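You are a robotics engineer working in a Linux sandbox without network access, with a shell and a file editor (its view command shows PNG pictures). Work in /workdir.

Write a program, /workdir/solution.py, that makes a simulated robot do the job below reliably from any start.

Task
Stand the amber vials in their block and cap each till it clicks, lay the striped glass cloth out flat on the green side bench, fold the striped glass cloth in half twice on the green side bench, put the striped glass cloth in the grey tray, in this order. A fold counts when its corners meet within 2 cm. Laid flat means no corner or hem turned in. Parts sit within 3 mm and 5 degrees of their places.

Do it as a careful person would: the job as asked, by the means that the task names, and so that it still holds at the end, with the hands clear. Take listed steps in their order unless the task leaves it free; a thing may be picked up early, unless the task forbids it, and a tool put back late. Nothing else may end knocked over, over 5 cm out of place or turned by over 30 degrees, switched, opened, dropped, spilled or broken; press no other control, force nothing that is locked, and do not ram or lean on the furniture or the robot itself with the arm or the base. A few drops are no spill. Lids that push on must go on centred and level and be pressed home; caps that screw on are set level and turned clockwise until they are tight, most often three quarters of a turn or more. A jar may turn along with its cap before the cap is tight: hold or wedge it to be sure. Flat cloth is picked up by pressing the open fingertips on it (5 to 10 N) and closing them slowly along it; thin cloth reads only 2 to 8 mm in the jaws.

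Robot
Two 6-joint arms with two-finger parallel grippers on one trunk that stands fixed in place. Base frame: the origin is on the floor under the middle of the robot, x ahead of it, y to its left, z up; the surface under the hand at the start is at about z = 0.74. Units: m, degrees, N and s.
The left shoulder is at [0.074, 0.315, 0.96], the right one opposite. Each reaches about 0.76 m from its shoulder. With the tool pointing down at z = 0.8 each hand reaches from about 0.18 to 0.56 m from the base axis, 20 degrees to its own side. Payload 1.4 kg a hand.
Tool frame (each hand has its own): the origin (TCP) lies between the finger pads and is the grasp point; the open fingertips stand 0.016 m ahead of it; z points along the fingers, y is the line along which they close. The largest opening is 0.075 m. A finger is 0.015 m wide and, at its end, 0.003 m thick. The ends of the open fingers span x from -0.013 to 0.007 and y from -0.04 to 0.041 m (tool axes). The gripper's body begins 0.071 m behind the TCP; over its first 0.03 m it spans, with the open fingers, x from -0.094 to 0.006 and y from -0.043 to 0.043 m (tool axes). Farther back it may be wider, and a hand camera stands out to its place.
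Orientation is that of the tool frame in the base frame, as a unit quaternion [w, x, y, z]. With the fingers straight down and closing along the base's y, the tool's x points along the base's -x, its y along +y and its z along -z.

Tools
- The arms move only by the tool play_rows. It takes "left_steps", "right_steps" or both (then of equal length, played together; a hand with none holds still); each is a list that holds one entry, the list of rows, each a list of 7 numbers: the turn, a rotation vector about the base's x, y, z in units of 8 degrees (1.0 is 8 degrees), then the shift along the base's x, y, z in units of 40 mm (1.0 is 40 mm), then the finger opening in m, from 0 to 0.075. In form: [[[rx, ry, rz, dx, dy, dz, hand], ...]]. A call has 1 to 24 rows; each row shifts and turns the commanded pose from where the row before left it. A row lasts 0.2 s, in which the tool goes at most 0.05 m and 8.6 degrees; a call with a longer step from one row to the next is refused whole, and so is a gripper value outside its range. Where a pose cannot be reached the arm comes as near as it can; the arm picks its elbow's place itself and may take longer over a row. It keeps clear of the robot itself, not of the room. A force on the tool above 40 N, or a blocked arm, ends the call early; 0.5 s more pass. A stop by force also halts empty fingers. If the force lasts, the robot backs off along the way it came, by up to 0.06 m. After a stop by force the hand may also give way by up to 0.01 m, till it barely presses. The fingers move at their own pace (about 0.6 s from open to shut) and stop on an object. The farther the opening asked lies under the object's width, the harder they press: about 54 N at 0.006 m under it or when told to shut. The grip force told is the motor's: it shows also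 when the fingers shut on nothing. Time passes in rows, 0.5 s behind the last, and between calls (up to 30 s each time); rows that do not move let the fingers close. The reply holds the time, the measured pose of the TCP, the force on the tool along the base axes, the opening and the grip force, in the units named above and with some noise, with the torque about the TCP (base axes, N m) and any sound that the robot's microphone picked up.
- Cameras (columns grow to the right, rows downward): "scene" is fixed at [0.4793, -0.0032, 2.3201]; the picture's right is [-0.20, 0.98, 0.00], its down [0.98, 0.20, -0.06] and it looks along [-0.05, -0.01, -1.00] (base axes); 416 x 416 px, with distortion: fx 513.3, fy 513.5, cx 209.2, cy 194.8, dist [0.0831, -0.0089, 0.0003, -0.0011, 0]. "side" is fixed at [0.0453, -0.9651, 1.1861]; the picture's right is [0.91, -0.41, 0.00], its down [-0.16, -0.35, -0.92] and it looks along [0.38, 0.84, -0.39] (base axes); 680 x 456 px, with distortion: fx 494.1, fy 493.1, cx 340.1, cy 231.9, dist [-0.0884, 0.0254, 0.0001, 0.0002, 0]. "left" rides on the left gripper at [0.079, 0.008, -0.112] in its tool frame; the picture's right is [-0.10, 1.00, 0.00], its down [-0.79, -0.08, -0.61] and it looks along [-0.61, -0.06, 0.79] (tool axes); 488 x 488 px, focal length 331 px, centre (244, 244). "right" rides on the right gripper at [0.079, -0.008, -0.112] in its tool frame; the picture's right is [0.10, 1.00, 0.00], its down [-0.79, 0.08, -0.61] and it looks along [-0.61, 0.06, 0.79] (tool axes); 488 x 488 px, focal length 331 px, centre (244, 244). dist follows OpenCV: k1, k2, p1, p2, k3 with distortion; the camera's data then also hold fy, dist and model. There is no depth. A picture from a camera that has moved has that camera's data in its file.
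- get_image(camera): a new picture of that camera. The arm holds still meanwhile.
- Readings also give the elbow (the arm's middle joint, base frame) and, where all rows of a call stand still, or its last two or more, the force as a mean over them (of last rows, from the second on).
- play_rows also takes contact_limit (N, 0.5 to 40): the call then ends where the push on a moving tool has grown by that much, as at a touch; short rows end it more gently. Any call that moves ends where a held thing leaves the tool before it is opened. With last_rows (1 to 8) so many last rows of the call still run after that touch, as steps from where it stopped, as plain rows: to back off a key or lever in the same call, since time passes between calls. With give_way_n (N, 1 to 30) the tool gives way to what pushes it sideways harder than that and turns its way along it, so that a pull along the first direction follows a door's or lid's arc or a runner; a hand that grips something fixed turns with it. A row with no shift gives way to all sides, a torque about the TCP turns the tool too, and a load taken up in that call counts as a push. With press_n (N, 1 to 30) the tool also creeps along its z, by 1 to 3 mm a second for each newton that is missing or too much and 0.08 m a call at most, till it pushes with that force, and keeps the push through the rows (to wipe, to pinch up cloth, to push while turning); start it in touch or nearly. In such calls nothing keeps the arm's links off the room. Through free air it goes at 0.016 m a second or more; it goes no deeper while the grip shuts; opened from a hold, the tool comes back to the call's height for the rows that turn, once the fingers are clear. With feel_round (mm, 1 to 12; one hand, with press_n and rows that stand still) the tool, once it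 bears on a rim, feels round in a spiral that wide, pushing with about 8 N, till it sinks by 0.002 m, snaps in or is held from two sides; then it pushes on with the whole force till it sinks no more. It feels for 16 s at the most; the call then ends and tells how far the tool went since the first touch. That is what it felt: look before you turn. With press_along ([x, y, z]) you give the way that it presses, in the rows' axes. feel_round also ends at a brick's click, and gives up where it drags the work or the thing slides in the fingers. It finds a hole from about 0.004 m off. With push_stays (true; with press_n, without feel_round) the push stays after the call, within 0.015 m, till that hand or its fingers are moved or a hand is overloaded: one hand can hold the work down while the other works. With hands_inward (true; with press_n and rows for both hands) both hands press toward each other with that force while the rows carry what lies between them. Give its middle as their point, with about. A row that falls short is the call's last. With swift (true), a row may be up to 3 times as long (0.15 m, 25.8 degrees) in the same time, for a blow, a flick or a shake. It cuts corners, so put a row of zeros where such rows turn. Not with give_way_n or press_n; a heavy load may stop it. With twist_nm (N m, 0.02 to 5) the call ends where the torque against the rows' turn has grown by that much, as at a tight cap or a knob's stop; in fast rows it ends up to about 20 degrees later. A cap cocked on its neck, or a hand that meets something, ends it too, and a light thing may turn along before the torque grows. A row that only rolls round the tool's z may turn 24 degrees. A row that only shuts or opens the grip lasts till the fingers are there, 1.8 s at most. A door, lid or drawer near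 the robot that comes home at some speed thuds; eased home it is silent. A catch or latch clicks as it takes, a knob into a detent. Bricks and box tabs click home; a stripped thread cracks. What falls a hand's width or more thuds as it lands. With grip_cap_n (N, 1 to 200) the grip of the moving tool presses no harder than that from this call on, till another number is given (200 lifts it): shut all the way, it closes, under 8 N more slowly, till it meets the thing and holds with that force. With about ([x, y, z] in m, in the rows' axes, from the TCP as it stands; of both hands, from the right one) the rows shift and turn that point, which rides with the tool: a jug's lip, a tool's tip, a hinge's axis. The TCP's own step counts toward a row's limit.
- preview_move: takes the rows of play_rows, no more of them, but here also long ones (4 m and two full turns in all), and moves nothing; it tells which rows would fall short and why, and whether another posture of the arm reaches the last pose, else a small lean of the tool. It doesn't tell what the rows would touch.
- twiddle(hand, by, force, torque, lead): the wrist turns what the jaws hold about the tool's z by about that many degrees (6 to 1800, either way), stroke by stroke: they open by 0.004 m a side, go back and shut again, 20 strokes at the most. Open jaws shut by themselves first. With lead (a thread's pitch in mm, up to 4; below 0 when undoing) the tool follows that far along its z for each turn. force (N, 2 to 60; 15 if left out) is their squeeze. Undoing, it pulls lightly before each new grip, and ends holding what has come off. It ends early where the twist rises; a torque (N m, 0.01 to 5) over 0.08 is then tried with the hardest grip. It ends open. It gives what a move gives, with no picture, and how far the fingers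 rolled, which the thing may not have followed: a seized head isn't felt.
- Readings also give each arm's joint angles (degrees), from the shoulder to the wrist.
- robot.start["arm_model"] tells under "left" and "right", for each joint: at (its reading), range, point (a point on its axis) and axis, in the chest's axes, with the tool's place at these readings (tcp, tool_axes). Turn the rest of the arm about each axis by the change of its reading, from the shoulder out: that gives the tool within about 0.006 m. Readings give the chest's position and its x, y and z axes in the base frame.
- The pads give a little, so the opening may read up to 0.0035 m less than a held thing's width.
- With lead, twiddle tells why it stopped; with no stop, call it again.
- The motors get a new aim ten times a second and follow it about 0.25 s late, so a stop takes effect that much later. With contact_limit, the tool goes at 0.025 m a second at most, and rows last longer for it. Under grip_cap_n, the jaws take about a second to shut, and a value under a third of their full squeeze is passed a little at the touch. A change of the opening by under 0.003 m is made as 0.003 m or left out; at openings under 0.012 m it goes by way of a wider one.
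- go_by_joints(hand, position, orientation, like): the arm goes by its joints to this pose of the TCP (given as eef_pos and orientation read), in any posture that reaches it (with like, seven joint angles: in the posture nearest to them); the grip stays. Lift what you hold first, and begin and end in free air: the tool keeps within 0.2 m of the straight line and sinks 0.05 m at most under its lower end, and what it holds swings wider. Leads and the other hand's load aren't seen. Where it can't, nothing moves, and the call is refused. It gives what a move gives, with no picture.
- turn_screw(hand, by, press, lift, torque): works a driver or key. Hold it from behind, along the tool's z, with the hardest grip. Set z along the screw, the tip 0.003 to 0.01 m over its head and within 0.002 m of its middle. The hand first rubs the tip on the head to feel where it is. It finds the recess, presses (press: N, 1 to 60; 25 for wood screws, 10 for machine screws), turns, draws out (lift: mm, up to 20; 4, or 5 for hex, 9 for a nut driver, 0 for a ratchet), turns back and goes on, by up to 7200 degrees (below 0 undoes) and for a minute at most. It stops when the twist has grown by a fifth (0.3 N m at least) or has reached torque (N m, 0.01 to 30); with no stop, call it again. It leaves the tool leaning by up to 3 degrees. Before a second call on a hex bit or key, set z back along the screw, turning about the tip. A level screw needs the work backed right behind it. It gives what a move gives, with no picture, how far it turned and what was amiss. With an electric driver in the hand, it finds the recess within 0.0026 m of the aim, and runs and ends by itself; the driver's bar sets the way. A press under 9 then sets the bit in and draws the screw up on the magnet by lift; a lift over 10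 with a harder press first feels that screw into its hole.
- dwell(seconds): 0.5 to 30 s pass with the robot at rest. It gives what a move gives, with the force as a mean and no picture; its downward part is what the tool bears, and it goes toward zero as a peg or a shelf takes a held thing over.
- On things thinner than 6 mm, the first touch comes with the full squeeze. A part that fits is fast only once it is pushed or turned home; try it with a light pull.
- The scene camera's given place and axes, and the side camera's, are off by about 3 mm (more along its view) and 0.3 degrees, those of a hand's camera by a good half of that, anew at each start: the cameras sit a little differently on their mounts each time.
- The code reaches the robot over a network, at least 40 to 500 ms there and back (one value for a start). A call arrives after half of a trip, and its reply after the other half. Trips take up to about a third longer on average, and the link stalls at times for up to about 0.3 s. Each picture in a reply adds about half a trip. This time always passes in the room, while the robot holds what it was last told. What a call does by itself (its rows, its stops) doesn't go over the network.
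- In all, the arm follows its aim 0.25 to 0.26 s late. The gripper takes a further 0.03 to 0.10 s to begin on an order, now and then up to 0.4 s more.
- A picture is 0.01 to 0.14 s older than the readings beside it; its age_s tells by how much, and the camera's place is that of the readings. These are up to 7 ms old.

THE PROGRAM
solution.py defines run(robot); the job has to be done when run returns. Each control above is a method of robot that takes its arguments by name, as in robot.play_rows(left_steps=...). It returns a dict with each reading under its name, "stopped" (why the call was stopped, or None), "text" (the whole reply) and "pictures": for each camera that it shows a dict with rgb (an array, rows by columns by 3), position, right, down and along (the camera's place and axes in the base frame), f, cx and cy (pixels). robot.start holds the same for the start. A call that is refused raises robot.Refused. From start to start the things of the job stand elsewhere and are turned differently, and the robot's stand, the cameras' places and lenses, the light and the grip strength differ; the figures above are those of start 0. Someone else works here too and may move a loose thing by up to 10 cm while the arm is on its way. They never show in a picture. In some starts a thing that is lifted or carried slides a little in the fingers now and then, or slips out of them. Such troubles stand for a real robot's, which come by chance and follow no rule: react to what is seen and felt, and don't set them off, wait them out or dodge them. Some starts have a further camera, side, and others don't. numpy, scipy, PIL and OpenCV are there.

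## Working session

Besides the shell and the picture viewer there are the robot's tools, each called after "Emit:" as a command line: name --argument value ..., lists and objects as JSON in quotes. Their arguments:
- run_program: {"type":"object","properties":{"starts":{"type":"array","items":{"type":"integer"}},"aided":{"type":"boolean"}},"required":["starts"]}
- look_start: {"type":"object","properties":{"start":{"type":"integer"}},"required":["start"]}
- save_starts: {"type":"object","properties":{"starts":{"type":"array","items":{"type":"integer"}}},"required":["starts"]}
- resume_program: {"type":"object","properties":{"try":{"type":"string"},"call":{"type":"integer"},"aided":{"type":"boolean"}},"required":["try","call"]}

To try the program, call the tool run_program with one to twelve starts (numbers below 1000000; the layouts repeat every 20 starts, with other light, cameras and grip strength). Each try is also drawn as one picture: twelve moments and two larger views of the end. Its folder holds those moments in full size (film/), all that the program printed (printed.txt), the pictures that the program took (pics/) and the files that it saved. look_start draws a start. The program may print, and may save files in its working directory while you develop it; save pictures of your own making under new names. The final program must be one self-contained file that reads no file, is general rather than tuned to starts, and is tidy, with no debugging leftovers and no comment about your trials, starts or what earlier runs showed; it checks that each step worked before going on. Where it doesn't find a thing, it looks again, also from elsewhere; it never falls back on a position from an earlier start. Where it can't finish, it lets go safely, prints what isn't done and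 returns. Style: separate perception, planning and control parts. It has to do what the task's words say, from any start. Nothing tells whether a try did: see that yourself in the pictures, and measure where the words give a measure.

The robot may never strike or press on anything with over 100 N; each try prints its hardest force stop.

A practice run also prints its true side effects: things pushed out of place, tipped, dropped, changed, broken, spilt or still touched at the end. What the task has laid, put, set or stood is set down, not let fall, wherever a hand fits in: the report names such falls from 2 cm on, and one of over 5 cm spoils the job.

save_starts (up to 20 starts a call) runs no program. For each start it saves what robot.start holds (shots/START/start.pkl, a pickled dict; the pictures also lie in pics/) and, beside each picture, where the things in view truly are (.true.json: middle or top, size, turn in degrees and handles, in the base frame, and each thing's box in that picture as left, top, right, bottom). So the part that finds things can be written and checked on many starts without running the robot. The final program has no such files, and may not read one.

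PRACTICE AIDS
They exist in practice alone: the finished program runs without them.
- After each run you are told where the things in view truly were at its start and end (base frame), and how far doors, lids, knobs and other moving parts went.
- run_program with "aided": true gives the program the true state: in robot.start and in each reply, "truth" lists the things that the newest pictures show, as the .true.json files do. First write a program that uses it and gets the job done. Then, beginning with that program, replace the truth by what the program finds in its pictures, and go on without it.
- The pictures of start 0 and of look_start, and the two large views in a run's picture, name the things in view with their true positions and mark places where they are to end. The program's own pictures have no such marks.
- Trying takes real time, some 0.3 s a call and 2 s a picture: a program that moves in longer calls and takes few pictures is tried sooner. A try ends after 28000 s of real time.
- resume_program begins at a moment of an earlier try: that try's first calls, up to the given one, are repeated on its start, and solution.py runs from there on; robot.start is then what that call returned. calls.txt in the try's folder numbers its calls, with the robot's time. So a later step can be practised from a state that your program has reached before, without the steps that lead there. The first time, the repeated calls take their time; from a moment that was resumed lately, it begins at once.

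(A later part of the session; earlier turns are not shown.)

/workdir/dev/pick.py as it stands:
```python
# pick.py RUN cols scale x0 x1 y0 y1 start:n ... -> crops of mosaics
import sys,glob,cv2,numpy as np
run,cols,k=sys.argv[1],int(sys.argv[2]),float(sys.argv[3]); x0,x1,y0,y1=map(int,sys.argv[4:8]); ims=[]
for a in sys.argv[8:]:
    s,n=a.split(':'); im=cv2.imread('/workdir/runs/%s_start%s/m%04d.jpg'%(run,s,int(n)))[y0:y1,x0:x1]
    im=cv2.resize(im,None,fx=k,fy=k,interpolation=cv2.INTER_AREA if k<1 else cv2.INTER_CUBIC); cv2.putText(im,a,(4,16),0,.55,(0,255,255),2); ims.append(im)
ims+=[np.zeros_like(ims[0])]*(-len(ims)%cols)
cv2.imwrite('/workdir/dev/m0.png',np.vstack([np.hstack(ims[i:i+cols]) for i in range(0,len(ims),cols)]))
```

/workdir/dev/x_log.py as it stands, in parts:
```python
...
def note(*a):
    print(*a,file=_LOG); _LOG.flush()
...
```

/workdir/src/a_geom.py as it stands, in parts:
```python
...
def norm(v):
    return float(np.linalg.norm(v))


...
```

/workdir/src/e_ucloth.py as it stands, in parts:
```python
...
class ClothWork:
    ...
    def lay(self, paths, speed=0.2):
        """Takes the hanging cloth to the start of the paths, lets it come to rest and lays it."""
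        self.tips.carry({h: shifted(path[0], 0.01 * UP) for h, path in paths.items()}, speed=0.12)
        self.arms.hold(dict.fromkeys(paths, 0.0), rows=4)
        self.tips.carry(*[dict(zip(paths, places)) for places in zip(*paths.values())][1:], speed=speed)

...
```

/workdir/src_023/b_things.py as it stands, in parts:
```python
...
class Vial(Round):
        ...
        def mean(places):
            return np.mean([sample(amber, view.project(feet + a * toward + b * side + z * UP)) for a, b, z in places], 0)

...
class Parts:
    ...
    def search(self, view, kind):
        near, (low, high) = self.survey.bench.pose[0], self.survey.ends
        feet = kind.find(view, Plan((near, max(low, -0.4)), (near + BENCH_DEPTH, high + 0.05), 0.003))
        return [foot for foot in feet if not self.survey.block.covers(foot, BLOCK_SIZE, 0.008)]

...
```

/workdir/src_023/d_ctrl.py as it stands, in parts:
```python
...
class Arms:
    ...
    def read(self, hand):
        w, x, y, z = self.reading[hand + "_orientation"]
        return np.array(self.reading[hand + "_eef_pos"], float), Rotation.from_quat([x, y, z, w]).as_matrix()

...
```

```bash
cd /workdir; cat dev/t_fold.py | head -30; for d in runs/022_start*; do awk -v d=${d: -3} '/^FOLD|^STOW/{on=1; print d, "  before", last} on&&/FOLD|STOW|lifted|TROUBLE|pressed/{print d, substr($0,1,150)} /^T look/{last=$4" "$7; if(on){print d, "  after ", $4, $7; on=0}}' $d/note.txt; done | head -150
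```

```text
import re,sys,glob,numpy as np
def C(l): return np.array(eval(re.search(r'\[\[.*\]\]',l).group(0)),float)
def six(c): return [int(np.linalg.norm(c[i]-c[j])) for i,j in((0,1),(3,2),(0,3),(1,2),(0,2),(1,3))]
for d in sorted(glob.glob('/workdir/runs/%s_start*'%sys.argv[1])):
    L=open(d+'/note.txt',errors='ignore').read().split('\n'); cur=None; last=None
    for i,l in enumerate(L):
        if l.startswith(('FOLD','STOW')): cur=dict(head=l,before=last,ev=[])
        if cur and l.startswith('TROUBLE'): cur['ev'].append('!'+l[8:40])
        if cur and l.startswith('  lifted'): cur['ev'].append(re.findall(r'0\.\d+',l))
        if cur and l.startswith('  at'): cur['ev'].append(l.strip())
        if l.startswith('T look') and '[[' in l:
            last=C(l)
            if cur:
                c=last; q=[x for x in L[i:i+3] if x.startswith('Q')][:1]; k=cur['head'][:6]
                if len(sys.argv)>2 and sys.argv[2] not in k: cur=None; continue
                v=lambda c,i,j:(c[i]-c[j]).astype(int).tolist()
                print(d[-3:],'#'+l.split()[3],re.sub("[{}':,]",'',cur['head']),cur['ev'])
                if k=='FOLD 1': print('     ',v(c,0,1),v(c,3,2),'before',six(cur['before'])[:4],q)
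                else: print('      before',six(cur['before'])[:2],'after',six(c),(c-c[np.argmin(c[:,2])]).astype(int).tolist(),q[0][:34] if q else '')
                cur=None
141   before 460 [[606,-270,741],[290,-215,744],[308,231,748],[641,201,746]]
141 FOLD 1 0.12
141   pressed ('l', array([ 1., -2.,  4.]), array([-5., 15.]), np.float64(12.2)) ('r', array([-0.,  2.,  2.]), array([-5., 35.]), np.float64(9.2))
141   lifted ('l', 0.0021) ('r', 0.0021)
141   after  487 [[639,-94,744],[505,207,747],[533,230,755],[646,-88,749]]
141   before 487 [[639,-94,744],[505,207,747],[533,230,755],[646,-88,749]]
141 FOLD 2 0.12
141   pressed ('r', array([1., 3., 2.]), array([20., 25.]), np.float64(14.2)) ('l', array([-1., -1., -0.]), array([20., 28.]), np.float64(10.0))
141   lifted ('r', 0.0024) ('l', 0.003)
141 TROUBLE the fingers did not catch both layers
141   pressed ('l', array([-1., -1.,  2.]), array([20., 28.]), np.float64(11.2)) ('r', array([4., 4., 3.]), array([20., 25.]), np.float64(8.3))
141   after  512 [[629,-88,744],[499,208,749],[532,230,756],[638,-73,747]]
141   before 512 [[629,-88,744],[499,208,749],[532,230,756],[638,-73,747]]
141 FOLD 2 0.12
141   pressed ('r', array([2., 2., 2.]), array([20., 20.]), np.float64(13.2)) ('l', array([-2.,  1., -0.]), array([20., 27.]), np.float64(8.9))
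141   lifted ('r', 0.0072) ('l', 0.0027)
141 TROUBLE the fingers did not catch both layers
141   pressed ('l', array([-2.,  2.,  0.]), array([20., 27.]), np.float64(6.7)) ('r', array([2., 1., 3.]), array([20., 20.]), np.float64(12.2))
141   after  536 [[632,-79,745],[491,205,748],[523,226,755],[640,-60,745]]
141   before 536 [[632,-79,745],[491,205,748],[523,226,755],[640,-60,745]]
141 FOLD 2 0.12
141   pressed ('r', array([0., 2., 3.]), array([22., 20.]), np.float64(13.2)) ('l', array([-1., -2., -1.]), array([22., 27.]), np.float64(9.9))
141   lifted ('r', 0.0027) ('l', 0.0024)
141 TROUBLE the fingers did not catch both layers
141   pressed ('l', array([-0., -1.,  1.]), array([22., 27.]), np.float64(8.4)) ('r', array([1., 2., 3.]), array([22., 20.]), np.float64(6.6))
141   after  558 [[626,-85,744],[499,199,748],[532,218,756],[634,-63,743]]
142   before 179 [[578,-278,741],[256,-237,741],[306,229,747],[622,176,751]]
142 FOLD 1 0.24
142   pressed ('l', array([ 1., -1.,  2.]), array([-7.,  5.]), np.float64(13.7)) ('r', array([1., 1., 1.]), array([-7., 28.]), np.float64(10.1))
142   lifted ('l', 0.0021) ('r', 0.0021)
142   after  206 [[636,-89,743],[521,228,745],[535,228,746],[626,-80,753]]
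142   before 206 [[636,-89,743],[521,228,745],[535,228,746],[626,-80,753]]
142 FOLD 2 0.24
142   pressed ('r', array([1., 2., 3.]), array([21., 25.]), np.float64(13.1)) ('l', array([ 1.,  0., -0.]), array([21., 25.]), np.float64(10.4))
142   lifted ('r', 0.0035) ('l', 0.0035)
142   after  232 [[514,158,746],[531,112,741],[501,163,741],[510,149,757]]
142   before 425 [[582,-276,741],[259,-235,743],[305,228,749],[598,175,759]]
142 FOLD 1 0.12
142   pressed ('l', array([-1., -0.,  2.]), array([-8.,  5.]), np.float64(12.5)) ('r', array([2., 1., 2.]), array([-8., 28.]), np.float64(11.5))
142   lifted ('l', 0.0024) ('r', 0.0024)
142   after  452 [[624,-101,746],[523,219,743],[533,232,747],[627,-69,757]]
142   before 452 [[624,-101,746],[523,219,743],[533,232,747],[627,-69,757]]
142 FOLD 2 0.12
142   pressed ('r', array([2., 4., 3.]), array([20., 25.]), np.float64(11.7)) ('l', array([-0., -1., -0.]), array([20., 26.]), np.float64(10.2))
142   lifted ('r', 0.0035) ('l', 0.0024)
142 TROUBLE the fingers did not catch both layers
142   pressed ('l', array([-1., -2.,  0.]), array([20., 26.]), np.float64(8.9)) ('r', array([3., 4., 4.]), array([20., 25.]), np.float64(8.5))
142   after  474 [[615,-99,746],[517,215,744],[548,204,748],[621,-55,755]]
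142   before 474 [[615,-99,746],[517,215,744],[548,204,748],[621,-55,755]]
142 FOLD 2 0.12
142   pressed ('r', array([1., 3., 3.]), array([20., 25.]), np.float64(12.0)) ('l', array([-2.,  2., -0.]), array([20., 27.]), np.float64(11.3))
142   lifted ('r', 0.0038) ('l', 0.0024)
142 TROUBLE the fingers did not catch both layers
142   pressed ('l', array([ 1., -3.,  2.]), array([20., 27.]), np.float64(7.4)) ('r', array([3., 4., 4.]), array([20., 25.]), np.float64(8.2))
142   after  498 [[609,-103,746],[518,211,744],[556,194,750],[619,-52,755]]
143   before 458 [[294,213,741],[617,157,741],[579,-287,753],[252,-252,747]]
143 FOLD 1 0.12
143 TROUBLE the hands were stopped: left hand out of reach, approached as far as the arm can
144   before 443 [[653,181,746],[330,185,757],[305,-279,749],[606,-288,741]]
144 FOLD 1 0.12
144   pressed ('l', array([ 2., -2.,  7.]), array([-2., 25.]), np.float64(1.6)) ('r', array([ 4., -1.,  4.]), array([-2., 34.]), np.float64(1.8))
144   lifted ('l', 0.0023) ('r', 0.0019)
144 TROUBLE the hands were stopped: left hand out of reach, approached as far as the arm can
144   after  467 [[445,-181,744],[425,98,741],[387,101,748],[385,-189,743]]
145   before 305 [[604,-259,745],[275,-230,741],[315,230,748],[627,201,752]]
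145 FOLD 1 0.24
145   pressed ('l', array([ 0., -1.,  3.]), array([-5.,  5.]), np.float64(11.8)) ('r', array([ 1.,  2., -1.]), array([-5., 29.]), np.float64(7.2))
145   lifted ('l', 0.0022) ('r', 0.0027)
145   after  332 [[660,-73,741],[525,235,744],[523,241,751],[663,-54,753]]
145   before 332 [[660,-73,741],[525,235,744],[523,241,751],[663,-54,753]]
145 FOLD 2 0.24
145   pressed ('r', array([-2.,  3.,  1.]), array([25., 25.]), np.float64(7.6)) ('l', array([-0., -2.,  1.]), array([25., 28.]), np.float64(10.7))
145   lifted ('r', 0.003) ('l', 0.0023)
145 TROUBLE the fingers did not catch both layers
145   pressed ('l', array([ 0., -2.,  2.]), array([25., 28.]), np.float64(6.8)) ('r', array([-0.,  2.,  2.]), array([25., 25.]), np.float64(6.7))
145   after  358 [[656,-57,741],[513,238,745],[522,235,750],[656,-37,753]]
145   before 358 [[656,-57,741],[513,238,745],[522,235,750],[656,-37,753]]
145 FOLD 2 0.24
145   pressed ('r', array([-2.,  3.,  0.]), array([27., 25.]), np.float64(10.7)) ('l', array([-1., -1.,  1.]), array([27., 28.]), np.float64(7.6))
145   lifted ('r', 0.0034) ('l', 0.0028)
145 TROUBLE the hands were stopped: stopped in row 8 (right hand): the arm was blocked; the commanded pose is now the measured one
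145   pressed ('l', array([ 4., -2.,  3.]), array([84.,  0.]), np.float64(8.2)) ('r', array([6., 5., 5.]), array([85., 35.]), np.float64(6.7))
145   after  388 [[559,137,742],[556,137,741],[505,162,744],[533,147,756]]
146   before 430 [[308,-231,749],[638,-253,750],[676,214,741],[351,226,754]]
146 FOLD 1 0.24
146   pressed ('l', array([ 1., -1.,  2.]), array([-3., 30.]), np.float64(10.4)) ('r', array([2., 2., 4.]), array([-3., 45.]), np.float64(9.0))
146   lifted ('l', 0.0022) ('r', 0.0022)
146   after  456 [[523,233,741],[626,-85,758],[637,-93,765],[527,211,759]]
146   before 456 [[523,233,741],[626,-85,758],[637,-93,765],[527,211,759]]
146 FOLD 2 0.24
146   pressed ('r', array([1., 2., 3.]), array([20., 25.]), np.float64(13.0)) ('l', array([-0., -0.,  1.]), array([20., 26.]), np.float64(10.7))
146   lifted ('r', 0.0032) ('l', 0.0103)
146   after  480 [[442,60,741],[565,-31,748],[543,134,741],[507,120,741]]
146   before 480 [[442,60,741],[565,-31,748],[543,134,741],[507,120,741]]
146 STOW
146   pressed ('r', array([0., 3., 3.]), array([80.,  0.]), np.float64(9.8))
146   lifted ('r', 0.0077)
149   before 437 [[278,-254,748],[602,-255,751],[634,201,745],[310,212,752]]
149 FOLD 1 0.24
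149   pressed ('l', array([-1.,  1., -0.]), array([-1.,  5.]), np.float64(11.1)) ('r', array([-2., -0.,  1.]), array([-1., 31.]), np.float64(10.4))
149   lifted ('l', 0.0022) ('r', 0.0026)
149   after  468 [[524,216,741],[621,-90,741],[650,-88,755],[530,221,752]]
149   before 468 [[524,216,741],[621,-90,741],[650,-88,755],[530,221,752]]
149 FOLD 2 0.24
149   pressed ('r', array([0., 2., 3.]), array([20., 25.]), np.float64(12.2)) ('l', array([-2.,  1., -1.]), array([20., 24.]), np.float64(9.4))
149   lifted ('r', 0.0033) ('l', 0.003)
149   after  496 [[529,117,752],[528,81,741],[544,143,746],[504,125,752]]
149   before 496 [[529,117,752],[528,81,741],[544,143,746],[504,125,752]]
149 STOW
149   pressed ('r', array([-2., -2.,  3.]), array([85.,  0.]), np.float64(11.2))
149   lifted ('r', 0.0037)
150   before 186 [[639,-154,741],[317,-188,741],[247,275,747],[573,313,741]]
150 FOLD 1 0.12
150   pressed ('r', array([-1.,  0.,  2.]), array([ 7., 15.]), np.float64(12.3)) ('l', array([-2., -0., -3.]), array([ 7., 27.]), np.float64(10.2))
150   lifted ('r', 0.0023) ('l', 0.0023)
150   after  217 [[645,86,743],[534,-202,743],[529,-206,741],[637,87,741]]
150   before 217 [[645,86,743],[534,-202,743],[529,-206,741],[637,87,741]]
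150 FOLD 2 0.12
150   pressed ('l', array([-0., -1.,  1.]), array([-19.,  25.]), np.float64(11.2)) ('r', array([0., 1., 1.]), array([-19.,  25.]), np.float64(11.8))
150   lifted ('l', 0.0032) ('r', 0.0041)
150   after  243 [[518,-162,746],[498,-156,743],[526,-146,741],[508,-161,747]]
150   before 243 [[518,-162,746],[498,-156,743],[526,-146,741],[508,-161,747]]
150 STOW
150   pressed ('r', array([-0.,  1.,  1.]), array([93.,  0.]), np.float64(11.9))
150   lifted ('r', 0.0061)
158   before 253 [[660,-261,741],[333,-239,752],[367,228,747],[689,200,758]]
158 FOLD 1 0.12
158   pressed ('l', array([ 1., -2.,  2.]), array([-4., 30.]), np.float64(10.0)) ('r', array([3., 1., 3.]), array([-4., 47.]), np.float64(9.1))
158   lifted ('l', 0.002) ('r', 0.0029)
158   after  279 [[634,-96,743],[531,220,741],[532,225,754],[644,-90,748]]
158   before 279 [[634,-96,743],[531,220,741],[532,225,754],[644,-90,748]]
158 FOLD 2 0.12
158   pressed ('r', array([2., 2., 4.]), array([19., 25.]), np.float64(11.7)) ('l', array([-0., -1., -1.]), array([19., 25.]), np.float64(10.9))
158   lifted ('r', 0.0031) ('l', 0.0025)
158 TROUBLE the fingers did not catch both layers
158   pressed ('l', array([-2., -1.,  0.]), array([19., 25.]), np.float64(10.2)) ('r', array([4., 5., 5.]), array([19., 25.]), np.float64(10.9))
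158   after  300 [[626,-91,743],[525,214,741],[526,219,754],[637,-75,753]]
158   before 300 [[626,-91,743],[525,214,741],[526,219,754],[637,-75,753]]
158 FOLD 2 0.12
158   pressed ('r', array([3., 2., 4.]), array([20., 25.]), np.float64(13.8)) ('l', array([-0.,  0., -0.]), array([20., 25.]), np.float64(11.3))
158   lifted ('r', 0.0031) ('l', 0.0031)
158   after  324 [[533,125,746],[518,145,752],[512,156,741],[524,138,755]]
158   before 324 [[533,125,746],[518,145,752],[512,156,741],[524,138,755]]
158 STOW
158   pressed ('r', array([-1.,  1.,  5.]), array([81.,  0.]), np.float64(15.2))
158   lifted ('r', 0.0101)
```

```bash
cd /workdir; python3 dev/pick.py 023 6 0.75 150 500 110 390 160:862 162:492 162:820 163:530 166:603 166:883 168:906 171:533 171:745 173:893 178:500; cp dev/m0.png dev/m1.png; python3 dev/pick.py 026 6 0.75 150 500 110 390 208:399 216:359 218:677 230:235 238:258 248:654 250:400 258:363 268:394 270:455 276:430 278:386; grep -n "class Nip" -A48 src_023/c_uplan.py; grep -n "def nip" -A28 src_023/d_ucloth.py;  grep -n "def fold_across" -A28 src_023/e_ucloth.py
```

```text
107:class Nip:
108-    """A grip on all layers at an edge: one fingertip pins them, and the other sweeps the edge up against it."""
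109-
110-    def __init__(self, model, edge, inward, thickness, wide):
111-        self.wide, self.depth, self.inward = wide, wide - OPT["margin"], inward
112-        heading = nearest_heading(model, edge, bearing(inward) + 90)
113-        self.sense = np.sign(inward @ direction(heading + 90))
114-        middle = edge + (self.depth - wide / 2) * inward + thickness / 2 * UP
115-        roll = self.sense * np.degrees(np.arcsin(thickness / wide))
116-        places = [bench_place(model, point, heading, roll=roll) for point in (middle, middle + wide / 2 * inward)]
117-        self.place = None if any(place is None for place in places) else vec(*middle, *max(places, key=lambda place: place[4])[3:])
118-
119-
120-def plan_turnover(start, end, lean):
121-    """Places for carrying an end of the cloth over onto the other end, the fingers coming to point back at the crease."""
122-    return [start + share * (end - start) + (0, 0, height, 0, 0, share * lean)
123-            for share, height in zip((0.25, 0.5, 0.75, 0.92, 1), np.r_[OPT["apex"] * vec(0.63, 1, 0.67), 0.042, 0.011])]
124-
125-
126-def plan_lay(end, way, top, run, lean=0.0):
127-    """Places for laying what hangs from this height, as the fingertips go so far along the way to the end.
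128-
129-    The path is shallowest where the cloth touches down, so that its hem trails and does not curl under."""
130-    roll = lean * np.sign(np.cross(way, direction(end[3]))[2])
131-    return [shifted(end, height * UP - back * way) + (0, 0, 0, 0, 0, share * roll) for back, height, share in
132-            ((run, top, 0), (0.55 * run + 0.014, 0.64 * top + 0.01, 0), (0.03, 0.027, 0.9), (0, 0.008 + 0.0002 * lean, 1))]
133-
134-
135-def exact_pose(place):
136-    R = tool_axes(*place[3:])
137-    return place[:3] - R @ TIP, R
138-
139-
140-def arm_gap(models, places):
141-    """The least distance between the two arms with the fingertips at these places or close over them."""
142-    gaps = []
143-    for height in (0.0, 0.06):
144-        left, right = (models[h].balls(*exact_pose(shifted(places[h], height * UP))) for h in HANDS)
145-        gaps.append((np.linalg.norm(left[:, None, :3] - right[:, :3], axis=2) - left[:, 3:] - right[:, 3]).min())
146-    return min(gaps)
147-
148-
149-# =====================================================================================================
150-# Planning: where to take the cloth next in order to spread it
151-# =====================================================================================================
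152-
153-class Grasp:
154-    """Tips of the cloth to be pinched, {hand: tip}. For a long edge, side is 1 if the cloth lies beyond it, else -1."""
155-
100:    def nip(self, hand, nip):
101-        if nip.place is None:
102-            raise Trouble("the cloth's edge is out of reach")
103-        self.park(other(hand))
104-        self.pinch({hand: nip.place}, nip.wide, OPT["press"], (nip.wide / 2 + 0.005) * nip.inward)
105-
106-    def smooth_out(self, hands, wide):
107-        """Lets go of cloth that is held just over the bench, and draws out the pleat that the pinch made."""
108-        places = {h: bench_place(self.arms.model[h], at_height(self.place(h), BENCH_Z), *self.angles[h][:2]) for h in hands}
109-        if any(place is None for place in places.values()):
110-            return self.release(*hands)
111-        self.through([self.over(places, 0.008)], 0.06)
112-        self.rub(places, 0.0, wide, 5.0)
113-
114-    def release(self, *hands):
115-        """Opens the fingers and draws them back."""
116-        arms = self.arms
117-        arms.send({h: [(*arms.told[h], opening) for opening in (0.008, 0.016, 0.025)] for h in hands})
118-        arms.through([{h: moved(arms.model[h], arms.goal[h], 0.02 * UP - 0.035 * arms.goal[h][1][:, 2]) for h in hands}], speed=0.1)
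278:    def fold_across(self, quad):
279-        """Nips the end of the doubled cloth that is farther from the folding hand, and lays it on the other end."""
280-        tips, hand, side = self.tips, self.folder, SIDE[self.folder]
281-        (edge, inward), (hem, back) = quad.end(-side, OPT["share"]), quad.end(side, OPT["share"])
282-        nip = Nip(self.models[hand], edge, inward, OPT["thick"], OPT["nip"])
283-        tips.nip(hand, nip)
284-        start = shifted(nip.place, nip.wide / 2 * inward)
285-        end = vec(*(hem + nip.depth * back), start[3] + wrap(bearing(-back) - bearing(inward)), start[4], 0)
286-        mark_places({0: nip.place, 1: end}); note("  nip", np.round(edge * 1e3), np.round(hem * 1e3), np.round(start, 3), np.round(end, 3))
287-        path = [{hand: place} for place in plan_turnover(start, end, -nip.sense * OPT["lean"])]
288-        tips.carry(*path[:2], speed=0.12)
289-        truth("turned", hand)
290-        tips.carry(*path[2:], speed=0.1)
291-        self.arms.settle(hand, within=0.002)
292-        truth("laid", hand); note("  at", np.round((tips.tip(hand) - end[:3]) * 1e3))
293-        if OPT["sweep"]:
294-            self.arms.send({hand: [(*self.arms.told[hand], opening) for opening in (0.008, 0.016)]})
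295-            tips.through([{hand: moved(self.models[hand], self.arms.goal[hand], 0.004 * UP - (nip.depth + 0.005) * back)}], 0.06)
296-        tips.release(hand)
297-
298-    def stow(self, quad):
299-        """Nips the folded cloth by its last crease and draws it over the tray's rim into the tray."""
300-        tips, tray = self.tips, self.survey.tray
301-        self.tray.find()
302-        nip = Nip(self.models["right"], *quad.end(-SIDE[self.folder]), OPT["stow_thick"], OPT["stow_nip"])
303-        tips.nip("right", nip)
304-        mark_places({0: nip.place})
305-        heading, tilt = np.degrees(tray.pose[2]) - 90, nip.place[4]
306-        path = [vec(*tray.placed((-nip.sense * along, -0.008, BENCH_Z + height)), heading, tilt, nip.sense * roll)
```

View /workdir/dev/m1.png

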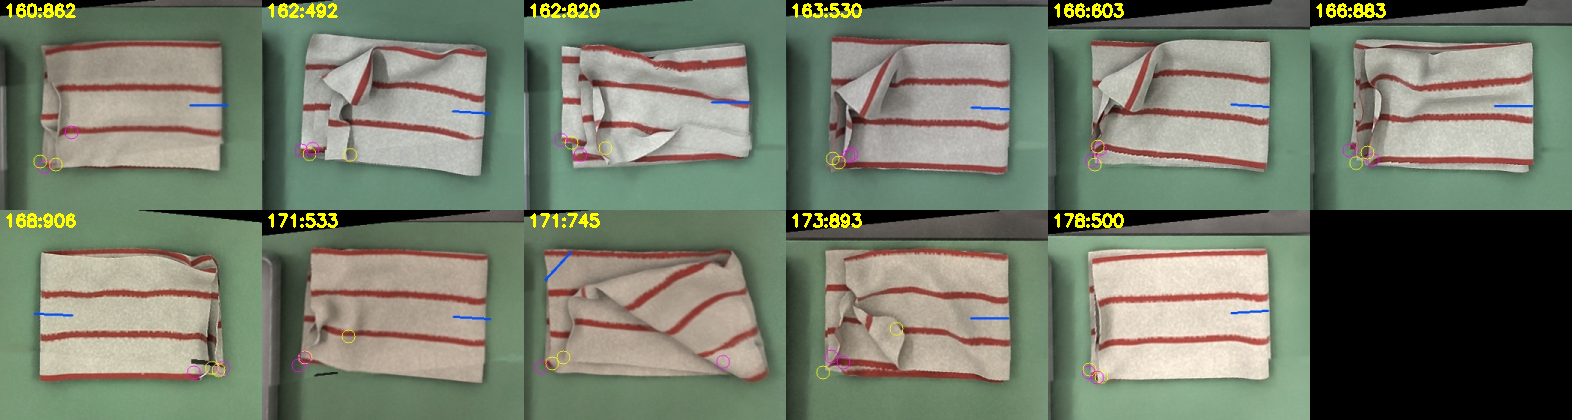

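View /workdir/dev/m0.png

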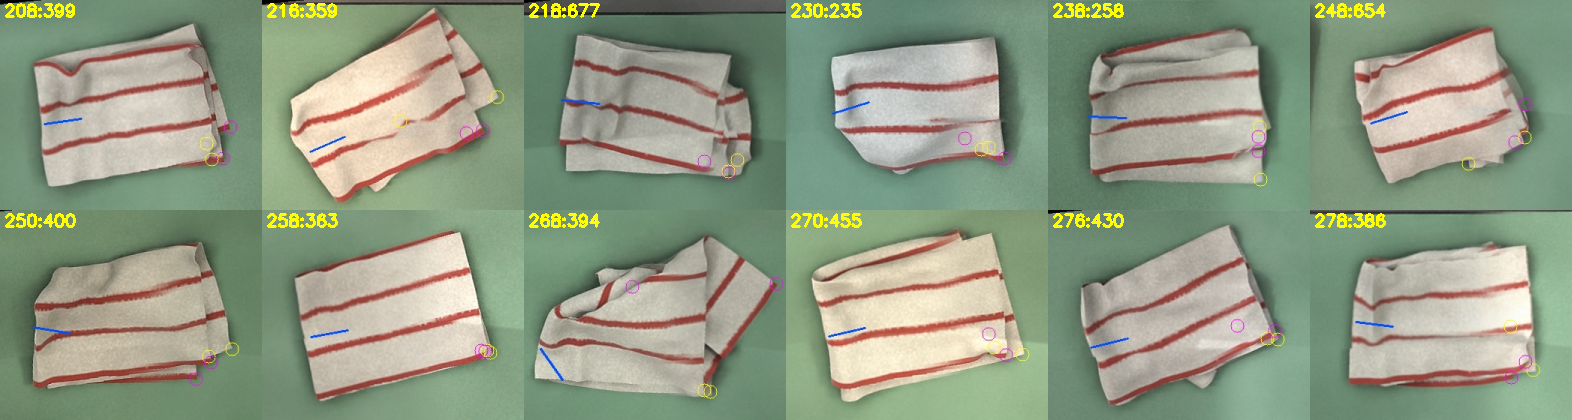

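```bash
cd /workdir; cat > dev/t_f1.py <<'E'
import re,sys,glob,numpy as np
def C(l): return np.array(eval(re.search(r'\[\[.*\]\]',l).group(0)),float)
for run in sys.argv[1:]:
  for d in sorted(glob.glob('/workdir/runs/%s_start*'%run)):
    L=open(d+'/note.txt',errors='ignore').read().split('\n'); on=False
    for l in L:
        if l.startswith('FOLD 1'): on=True; up=None; b=last; lay=''
        if on and l.startswith('T turned') and '[[' in l: up=C(l)
        if on and l.startswith('  midline'): mid=np.array(eval(l[10:]))
        if on and l.startswith('  lay'): lay=l.strip()[9:]
        if l.startswith('T look') and '[[' in l:
            last=C(l)
            if on and up is not None:
                near=b[:,0]<b[:,0].mean(); left=b[:,1]>b[:,1].mean(); s=''
                for lf in (1,0):
                    i=[k for k in range(4) if near[k] and left[k]==lf]; j=[k for k in range(4) if not near[k] and left[k]==lf]
                    if len(i)==1==len(j):
                        i,j=i[0],j[0]; m=np.r_[mid[1-lf],740]
                        s+=' | c%d,c%d hang %s %s -> %s'%(i,j,(up[i]-m).astype(int).tolist(),(up[j]-m).astype(int).tolist(),(last[i]-last[j]).astype(int).tolist())
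                print(d[-3:],int(min(np.linalg.norm(b[0]-b[2]),np.linalg.norm(b[1]-b[3]))),lay[-9:],s.replace(', ',','))
            on=False
E
python3 dev/t_f1.py 023 026; grep -n "folder" src_023/e_ucloth.py | head; sed -n '/def __init__(self, place)/,/def room/p' src_023/e_ucloth.py; grep -h "^survey" runs/02[0236]_start*/note.txt | awk '{print $(NF-2),$(NF-1),$NF}' | cut -c1-80 | sort -u | head -50
```

```text
160 523 run 0.321  | c2,c3 hang [-25,2,32] [-19,-29,74] -> [42,34,-1] | c1,c0 hang [3,-3,33] [4,1,33] -> [-7,-7,1]
162 566 run 0.326  | c2,c3 hang [8,44,44] [2,30,45] -> [-13,17,-8] | c1,c0 hang [-166,97,1] [166,86,2] -> [-327,33,-1]
162 557 run 0.326  | c2,c3 hang [5,8,38] [4,-27,43] -> [5,23,-1] | c1,c0 hang [-10,14,40] [-9,-5,56] -> [3,12,0]
162 545 run 0.321  | c1,c0 hang [-16,-4,38] [20,-6,33] -> [-5,3,-15] | c2,c3 hang [-39,9,1] [7,-1,67] -> [4,14,-12]
163 543 run 0.321  | c0,c1 hang [-5,-4,34] [18,-1,34] -> [-2,2,-12] | c3,c2 hang [-4,28,37] [13,1,33] -> [-8,27,-15]
166 553 run 0.321  | c0,c1 hang [2,-3,31] [17,-22,45] -> [7,15,-6] | c3,c2 hang [5,5,32] [9,6,31] -> [-5,-2,1]
166 551 run 0.326  | c0,c1 hang [1,-1,37] [9,-20,53] -> [14,16,-8] | c3,c2 hang [4,2,39] [3,4,29] -> [-18,-7,0]
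168 554 run 0.326  | c0,c1 hang [26,7,37] [23,-15,38] -> [1,21,2] | c3,c2 hang [-20,14,38] [-11,-8,53] -> [-8,27,-8]
171 536 run 0.321  | c2,c3 hang [3,0,31] [15,-12,31] -> [-7,8,-6] | c1,c0 hang [-13,18,52] [15,-21,56] -> [-37,68,0]
171 546 run 0.321  | c3,c2 hang [-6,-5,37] [1,6,34] -> [-8,-6,-2] | c0,c1 hang [-11,-5,30] [11,6,40] -> [4,-15,-17]
173 524 run 0.326  | c1,c0 hang [-21,-18,47] [29,4,42] -> [-19,-21,-11] | c2,c3 hang [-31,10,44] [-7,26,51] -> [13,-27,-2]
178 560 run 0.321  | c2,c3 hang [-2,1,26] [16,-4,31] -> [0,5,-4] | c1,c0 hang [-24,10,35] [3,-1,27] -> [-5,3,-6]
208 548 run 0.321  | c0,c1 hang [-22,-1,30] [-11,-15,64] -> [30,15,-2] | c3,c2 hang [-7,1,34] [10,4,33] -> [-4,-5,-5]
216 567 run 0.321  | c2,c3 hang [-10,-4,29] [17,-6,31] -> [-2,-1,-6] | c1,c0 hang [-9,3,32] [6,-3,30] -> [-6,0,0]
218 485 run 0.321  | c2,c3 hang [8,19,54] [23,6,60] -> [8,17,-14] | c1,c0 hang [13,40,30] [3,-5,47] -> [19,33,28]
230 566 run 0.321  | c2,c3 hang [-10,7,34] [-1,-8,30] -> [-6,17,-3] | c1,c0 hang [-18,8,18] [-7,-12,71] -> [6,57,-7]
238 525 run 0.321  | c2,c3 hang [-19,-1,16] [22,-8,69] -> [64,13,-22] | c1,c0 hang [1,-5,33] [19,-3,30] -> [-9,-7,4]
238 507 run 0.321  | c2,c3 hang [13,5,48] [40,-24,53] -> [-3,33,-23] | c1,c0 hang [12,14,53] [28,4,24] -> [-38,0,-8]
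248 525 run 0.321  | c0,c1 hang [-8,0,26] [7,-2,31] -> [-3,-6,-2] | c3,c2 hang [-29,11,64] [-1,-6,16] -> [-69,30,-1]
250 564 run 0.321  | c2,c3 hang [-18,-2,30] [-8,-3,41] -> [-4,0,0] | c1,c0 hang [-13,6,36] [13,-3,31] -> [-12,4,-2]
258 565 run 0.321  | c2,c3 hang [1,-2,33] [10,-2,35] -> [-1,-1,-10] | c1,c0 hang [11,4,31] [13,2,31] -> [-3,-5,0]
268 520 run 0.321  | c0,c1 hang [-14,-5,33] [4,3,33] -> [-5,-10,-2] | c3,c2 hang [-25,16,54] [-4,0,13] -> [-79,58,-2]
270 558 run 0.321  | c2,c3 hang [-19,7,35] [8,-8,33] -> [-3,20,-3] | c1,c0 hang [-11,14,9] [8,-9,44] -> [34,18,2]
276 546 run 0.321  | c2,c3 hang [-20,2,35] [11,-4,41] -> [5,6,-17] | c1,c0 hang [-18,4,40] [2,-6,32] -> [-7,4,-7]
278 555 run 0.321  | c2,c3 hang [1,0,33] [8,-13,42] -> [6,9,-1] | c1,c0 hang [-9,-2,31] [6,-5,28] -> [-6,2,-1]
101:        self.folder = "right" if self.survey.ends[0] < -0.6 else "left"
102:        self.centre = vec(max(self.edge + 0.025, 0.28) + CLOTH_WIDTH / 2, max(self.survey.ends[0] + 0.51, 0.04 * SIDE[self.folder]), BENCH_Z)
111:        left, right = (0.48, self.centre[1] - 0.32) if self.folder == "left" else (self.centre[1] + 0.28, -0.385)
271:        crease = vec(max(self.edge + 0.03, 0.3), 0.1 * SIDE[self.folder], BENCH_Z)
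280:        tips, hand, side = self.tips, self.folder, SIDE[self.folder]
302:        nip = Nip(self.models["right"], *quad.end(-SIDE[self.folder]), OPT["stow_thick"], OPT["stow_nip"])
    def __init__(self, place):
        self.arms, self.survey, self.models = place.arms, place.survey, place.models
        self.tips = Fingertips(self.arms)
        self.tray, self.block = Mover(self.tips, self.survey.tray, "right"), Mover(self.tips, self.survey.block, "left")
        self.edge = self.survey.bench.pose[0]
        self.folder = "right" if self.survey.ends[0] < -0.6 else "left"
        self.centre = vec(max(self.edge + 0.025, 0.28) + CLOTH_WIDTH / 2, max(self.survey.ends[0] + 0.51, 0.04 * SIDE[self.folder]), BENCH_Z)

    def spot(self, ahead=0.0, left=0.0, height=0.0):
        """A point measured from the middle of the cloth's place."""
        return self.centre + (ahead, left, height)

    def make_room(self):
        """Slides the block and the tray out of the cloth's place, farther on the side of the hand that makes the second fold."""
        tray, block = self.survey.tray, self.survey.block
        left, right = (0.48, self.centre[1] - 0.32) if self.folder == "left" else (self.centre[1] + 0.28, -0.385)
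        self.tips.park("left")
        if self.block.rim()[:, 1].min() < left - 0.01:
            self.block.find()
            self.block.bring(block.pose + (0, left + 0.005 - self.block.rim()[:, 1].min(), 0))
            self.tips.park("left")
        self.tray.find()
        goal = vec(max(self.edge + 0.18, 0.44), max(right - TRAY_SIZE[1] / 2, self.survey.ends[0] + 0.105), 0)
        if self.tray.rim()[:, 1].max() > goal[1] + TRAY_SIZE[1] / 2 + 0.01 or norm((tray.pose - goal) / (0.05, 0.1, 0.3)) > 1:
            self.tray.bring(goal)

    def room(self):
0.14632873277543285 [-0.78 0.63]
0.1470288268202841 [-0.79 0.61]
0.14778965986252862 [-0.78 0.64]
0.19069827481826696 [-0.56 0.86]
0.19070119263952712 [-0.46 0.96]
0.19085536290767777 [-0.69 0.75]
0.19113398671642387 [-0.44 1.01]
0.19132106294191517 [-0.45 0.97]
0.19144787733752638 [-0.58 0.87]
0.19145172859224147 [-0.54 0.88]
0.19147592276017594 [-0.57 0.87]
0.19155354047865628 [-0.72 0.71]
0.19156714186255028 [-0.83 0.58]
0.19163264525724844 [-0.7 0.77]
0.19164958564431647 [-0.84 0.56]
0.1917309931373585 [-0.44 0.98]
0.19188992440268643 [-0.84 0.62]
0.1926602936694276 [-0.87 0.57]
0.1926780122880967 [-0.57 0.85]
0.19334700105381727 [-0.87 0.56]
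0.2400409908057122 [-0.59 0.82]
0.24030047244506378 [-0.78 0.66]
0.24032942947299624 [-0.78 0.64]
0.24040854686529456 [-0.69 0.74]
0.24050626721874835 [-0.61 0.81]
0.24057201104251885 [-0.71 0.71]
0.24113308541611295 [-0.89 0.53]
0.24118044835790522 [-0.6 0.81]
0.24123743747732254 [-0.59 0.84]
0.2412585848726765 [-0.89 0.54]
0.24140134245798983 [-0.69 0.73]
0.24148795680069773 [-0.89 0.53]
0.24210944289025804 [-0.72 0.71]
0.24284318162037108 [-0.69 0.71]
0.28931920751381507 [-0.79 0.63]
0.2901466367359734 [-0.79 0.63]
0.2903670861989319 [-0.97 0.46]
0.29043523552894895 [-0.69 0.71]
0.29049212341851965 [-0.97 0.47]
0.29050472354180934 [-0.94 0.48]
0.29067899615866366 [-0.72 0.71]
0.29068606443144923 [-0.71 0.71]
0.2908232236644687 [-0.69 0.72]
0.291194969736944 [-0.69 0.74]
0.29122825059439467 [-0.72 0.71]
0.29176363441068903 [-0.72 0.71]
[-0.44 1. ]
```

```bash
cd /workdir; for d in runs/026_start*; do awk -v d=${d: -3} '/^FOLD 1/{on=1} on&&/pressed/{print d, $0; on=0}' $d/note.txt | sed 's/array//g; s/np.float64//g'; done; cat dev/rp.py; sed -n 1,60p runs/026_start270/calls.txt | cut -c1-150 | head -8
```

```text
208   pressed ('l', ([0., 0., 3.]), ([-90.,  18.]), 14.0, -0.43) ('r', ([ 0., -0., -1.]), ([90., 18.]), 10.3, 0.29)
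216   pressed ('l', ([ 0., -2.,  2.]), ([-92.,  18.]), 10.5, -0.21) ('r', ([-1.,  0.,  0.]), ([88., 18.]), 11.2, 0.16)
218   pressed ('l', ([-2.,  0.,  1.]), ([-84.,  18.]), 11.3, -0.27) ('r', ([ 0., -2.,  1.]), ([96., 18.]), 13.6, 0.27)
230   pressed ('l', ([-1., -0., -1.]), ([-89.,  18.]), 9.9, -0.24) ('r', ([ 1., -0.,  0.]), ([91., 18.]), 9.3, 0.22)
238   pressed ('l', ([ 0., -1.,  1.]), ([-91.,  18.]), 11.0, -0.28) ('r', ([-0., -0.,  1.]), ([89., 18.]), 10.2, 0.27)
238   pressed ('l', ([-0.,  1.,  1.]), ([-85.,  18.]), 9.5, -0.25) ('r', ([ 0., -0.,  0.]), ([95., 18.]), 9.8, 0.14)
248   pressed ('l', ([ 0., -1.,  1.]), ([-93.,  18.]), 11.1, -0.26) ('r', ([ 1., -2., -1.]), ([87., 18.]), 11.4, 0.06)
250   pressed ('l', ([-0., -1.,  2.]), ([-91.,  18.]), 0.4, 0.02) ('r', ([1., 1., 4.]), ([89., 18.]), -0.3, 0.0)
250   pressed ('l', ([-1., -0.,  0.]), ([-90.,  18.]), 13.7, -0.27) ('r', ([-2.,  0.,  1.]), ([90., 18.]), 12.0, 0.21)
258   pressed ('l', ([-2.,  0., -0.]), ([-95.,  18.]), 10.1, -0.25) ('r', ([-1.,  1.,  1.]), ([85., 18.]), 11.5, 0.1)
268   pressed ('l', ([-2.,  0.,  1.]), ([-92.,  18.]), 13.0, -0.31) ('r', ([-1., -1., -1.]), ([88., 18.]), 12.0, 0.37)
270   pressed ('l', ([ 1., -0., -0.]), ([-89.,  18.]), 10.0, -0.25) ('r', ([-0., -2.,  0.]), ([91., 18.]), 12.3, 0.27)
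276   pressed ('l', ([-0.,  1.,  1.]), ([-94.,  18.]), 12.7, -0.25) ('r', ([-1.,  0.,  0.]), ([86., 18.]), 8.8, 0.14)
278   pressed ('l', ([-2.,  1.,  0.]), ([-87.,  18.]), 10.2, -0.24) ('r', ([-1.,  0.,  1.]), ([93., 18.]), 12.4, 0.21)
# replay helpers: W,R = replayed(rundir) gives a calibrated Workplace; R.view(n) gives the picture of call n
exec(open('/workdir/dev/lib.py').read())
for _f in sorted(glob.glob('/workdir/src/[a-e]_*.py')): exec(compile(open(_f).read(),_f,'exec'))
import time
QUIET=[not os.environ.get("V")]
def note(*a):
    if not QUIET[0]: print(*a)
def dbg(*a,**k): pass
def truth_near(p): return ''
class Fake:
    class Refused(Exception): pass
    def __init__(s,d):
        s.d=d; s.L,P=loadpics(d); s.n=0; s.last={}; s.truths={}
        for i,c,p,last,t in P: s.L[i][2]['pictures'][c]=p; s.last[i]=last; s.truths[i]=t
        s.start=s.L[0][2]
    def __getattr__(s,name):
        def f(**k):
            if name=='go_by_joints' and s.L[s.n+1][0]!=name: return s.L[s.n][2]
            s.n+=1; assert s.L[s.n][0]==name,(s.n,name,s.L[s.n][0]); return s.L[s.n][2]
        return f
    def view(s,n,models,**o):
        (c,p),=s.L[n][2]['pictures'].items()
        return HandView(p,models[c],s.last[n][c+'_opening'],**o) if c in HANDS else View(p)
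    def views(s,models,cams=HANDS,first=1,**o):
        for n in range(first,len(s.L)):
            if s.L[n][0]=='get_image' and s.L[n][1]['camera'] in cams: yield n,s.view(n,models,**o)
def replayed(d,fresh=False):
    R=Fake(d); f=d+'/W.pkl'
    W=Workplace(R)
    if os.path.exists(f) and not fresh:
        W.arms.robot=None; st=pickle.load(open(f,'rb')); W.__dict__.update(st); W.arms.robot=R
    else:
        W.calibrate(); W.arms.robot=None; pickle.dump(W.__dict__,open(f,'wb')); W.arms.robot=R
    return W,R
def dots(im,px,col,r=1):
    for q in px: cv2.circle(im,tuple(int(round(a)) for a in np.clip(q,-99,1999)),r,col,-1)
1 2.9 s play_rows
2 3.1 s get_image
3 3.5 s get_image
4 3.9 s get_image
5 4.3 s get_image
6 7.7 s play_rows
7 7.9 s get_image
8 8.3 s get_image
```

```bash
cd /workdir; python3 dev/pick.py 026 4 0.66 20 630 20 480 230:209 270:269 216:177 250:199 258:174 278:196 276:240 238:232
```

```text
(no output)
```

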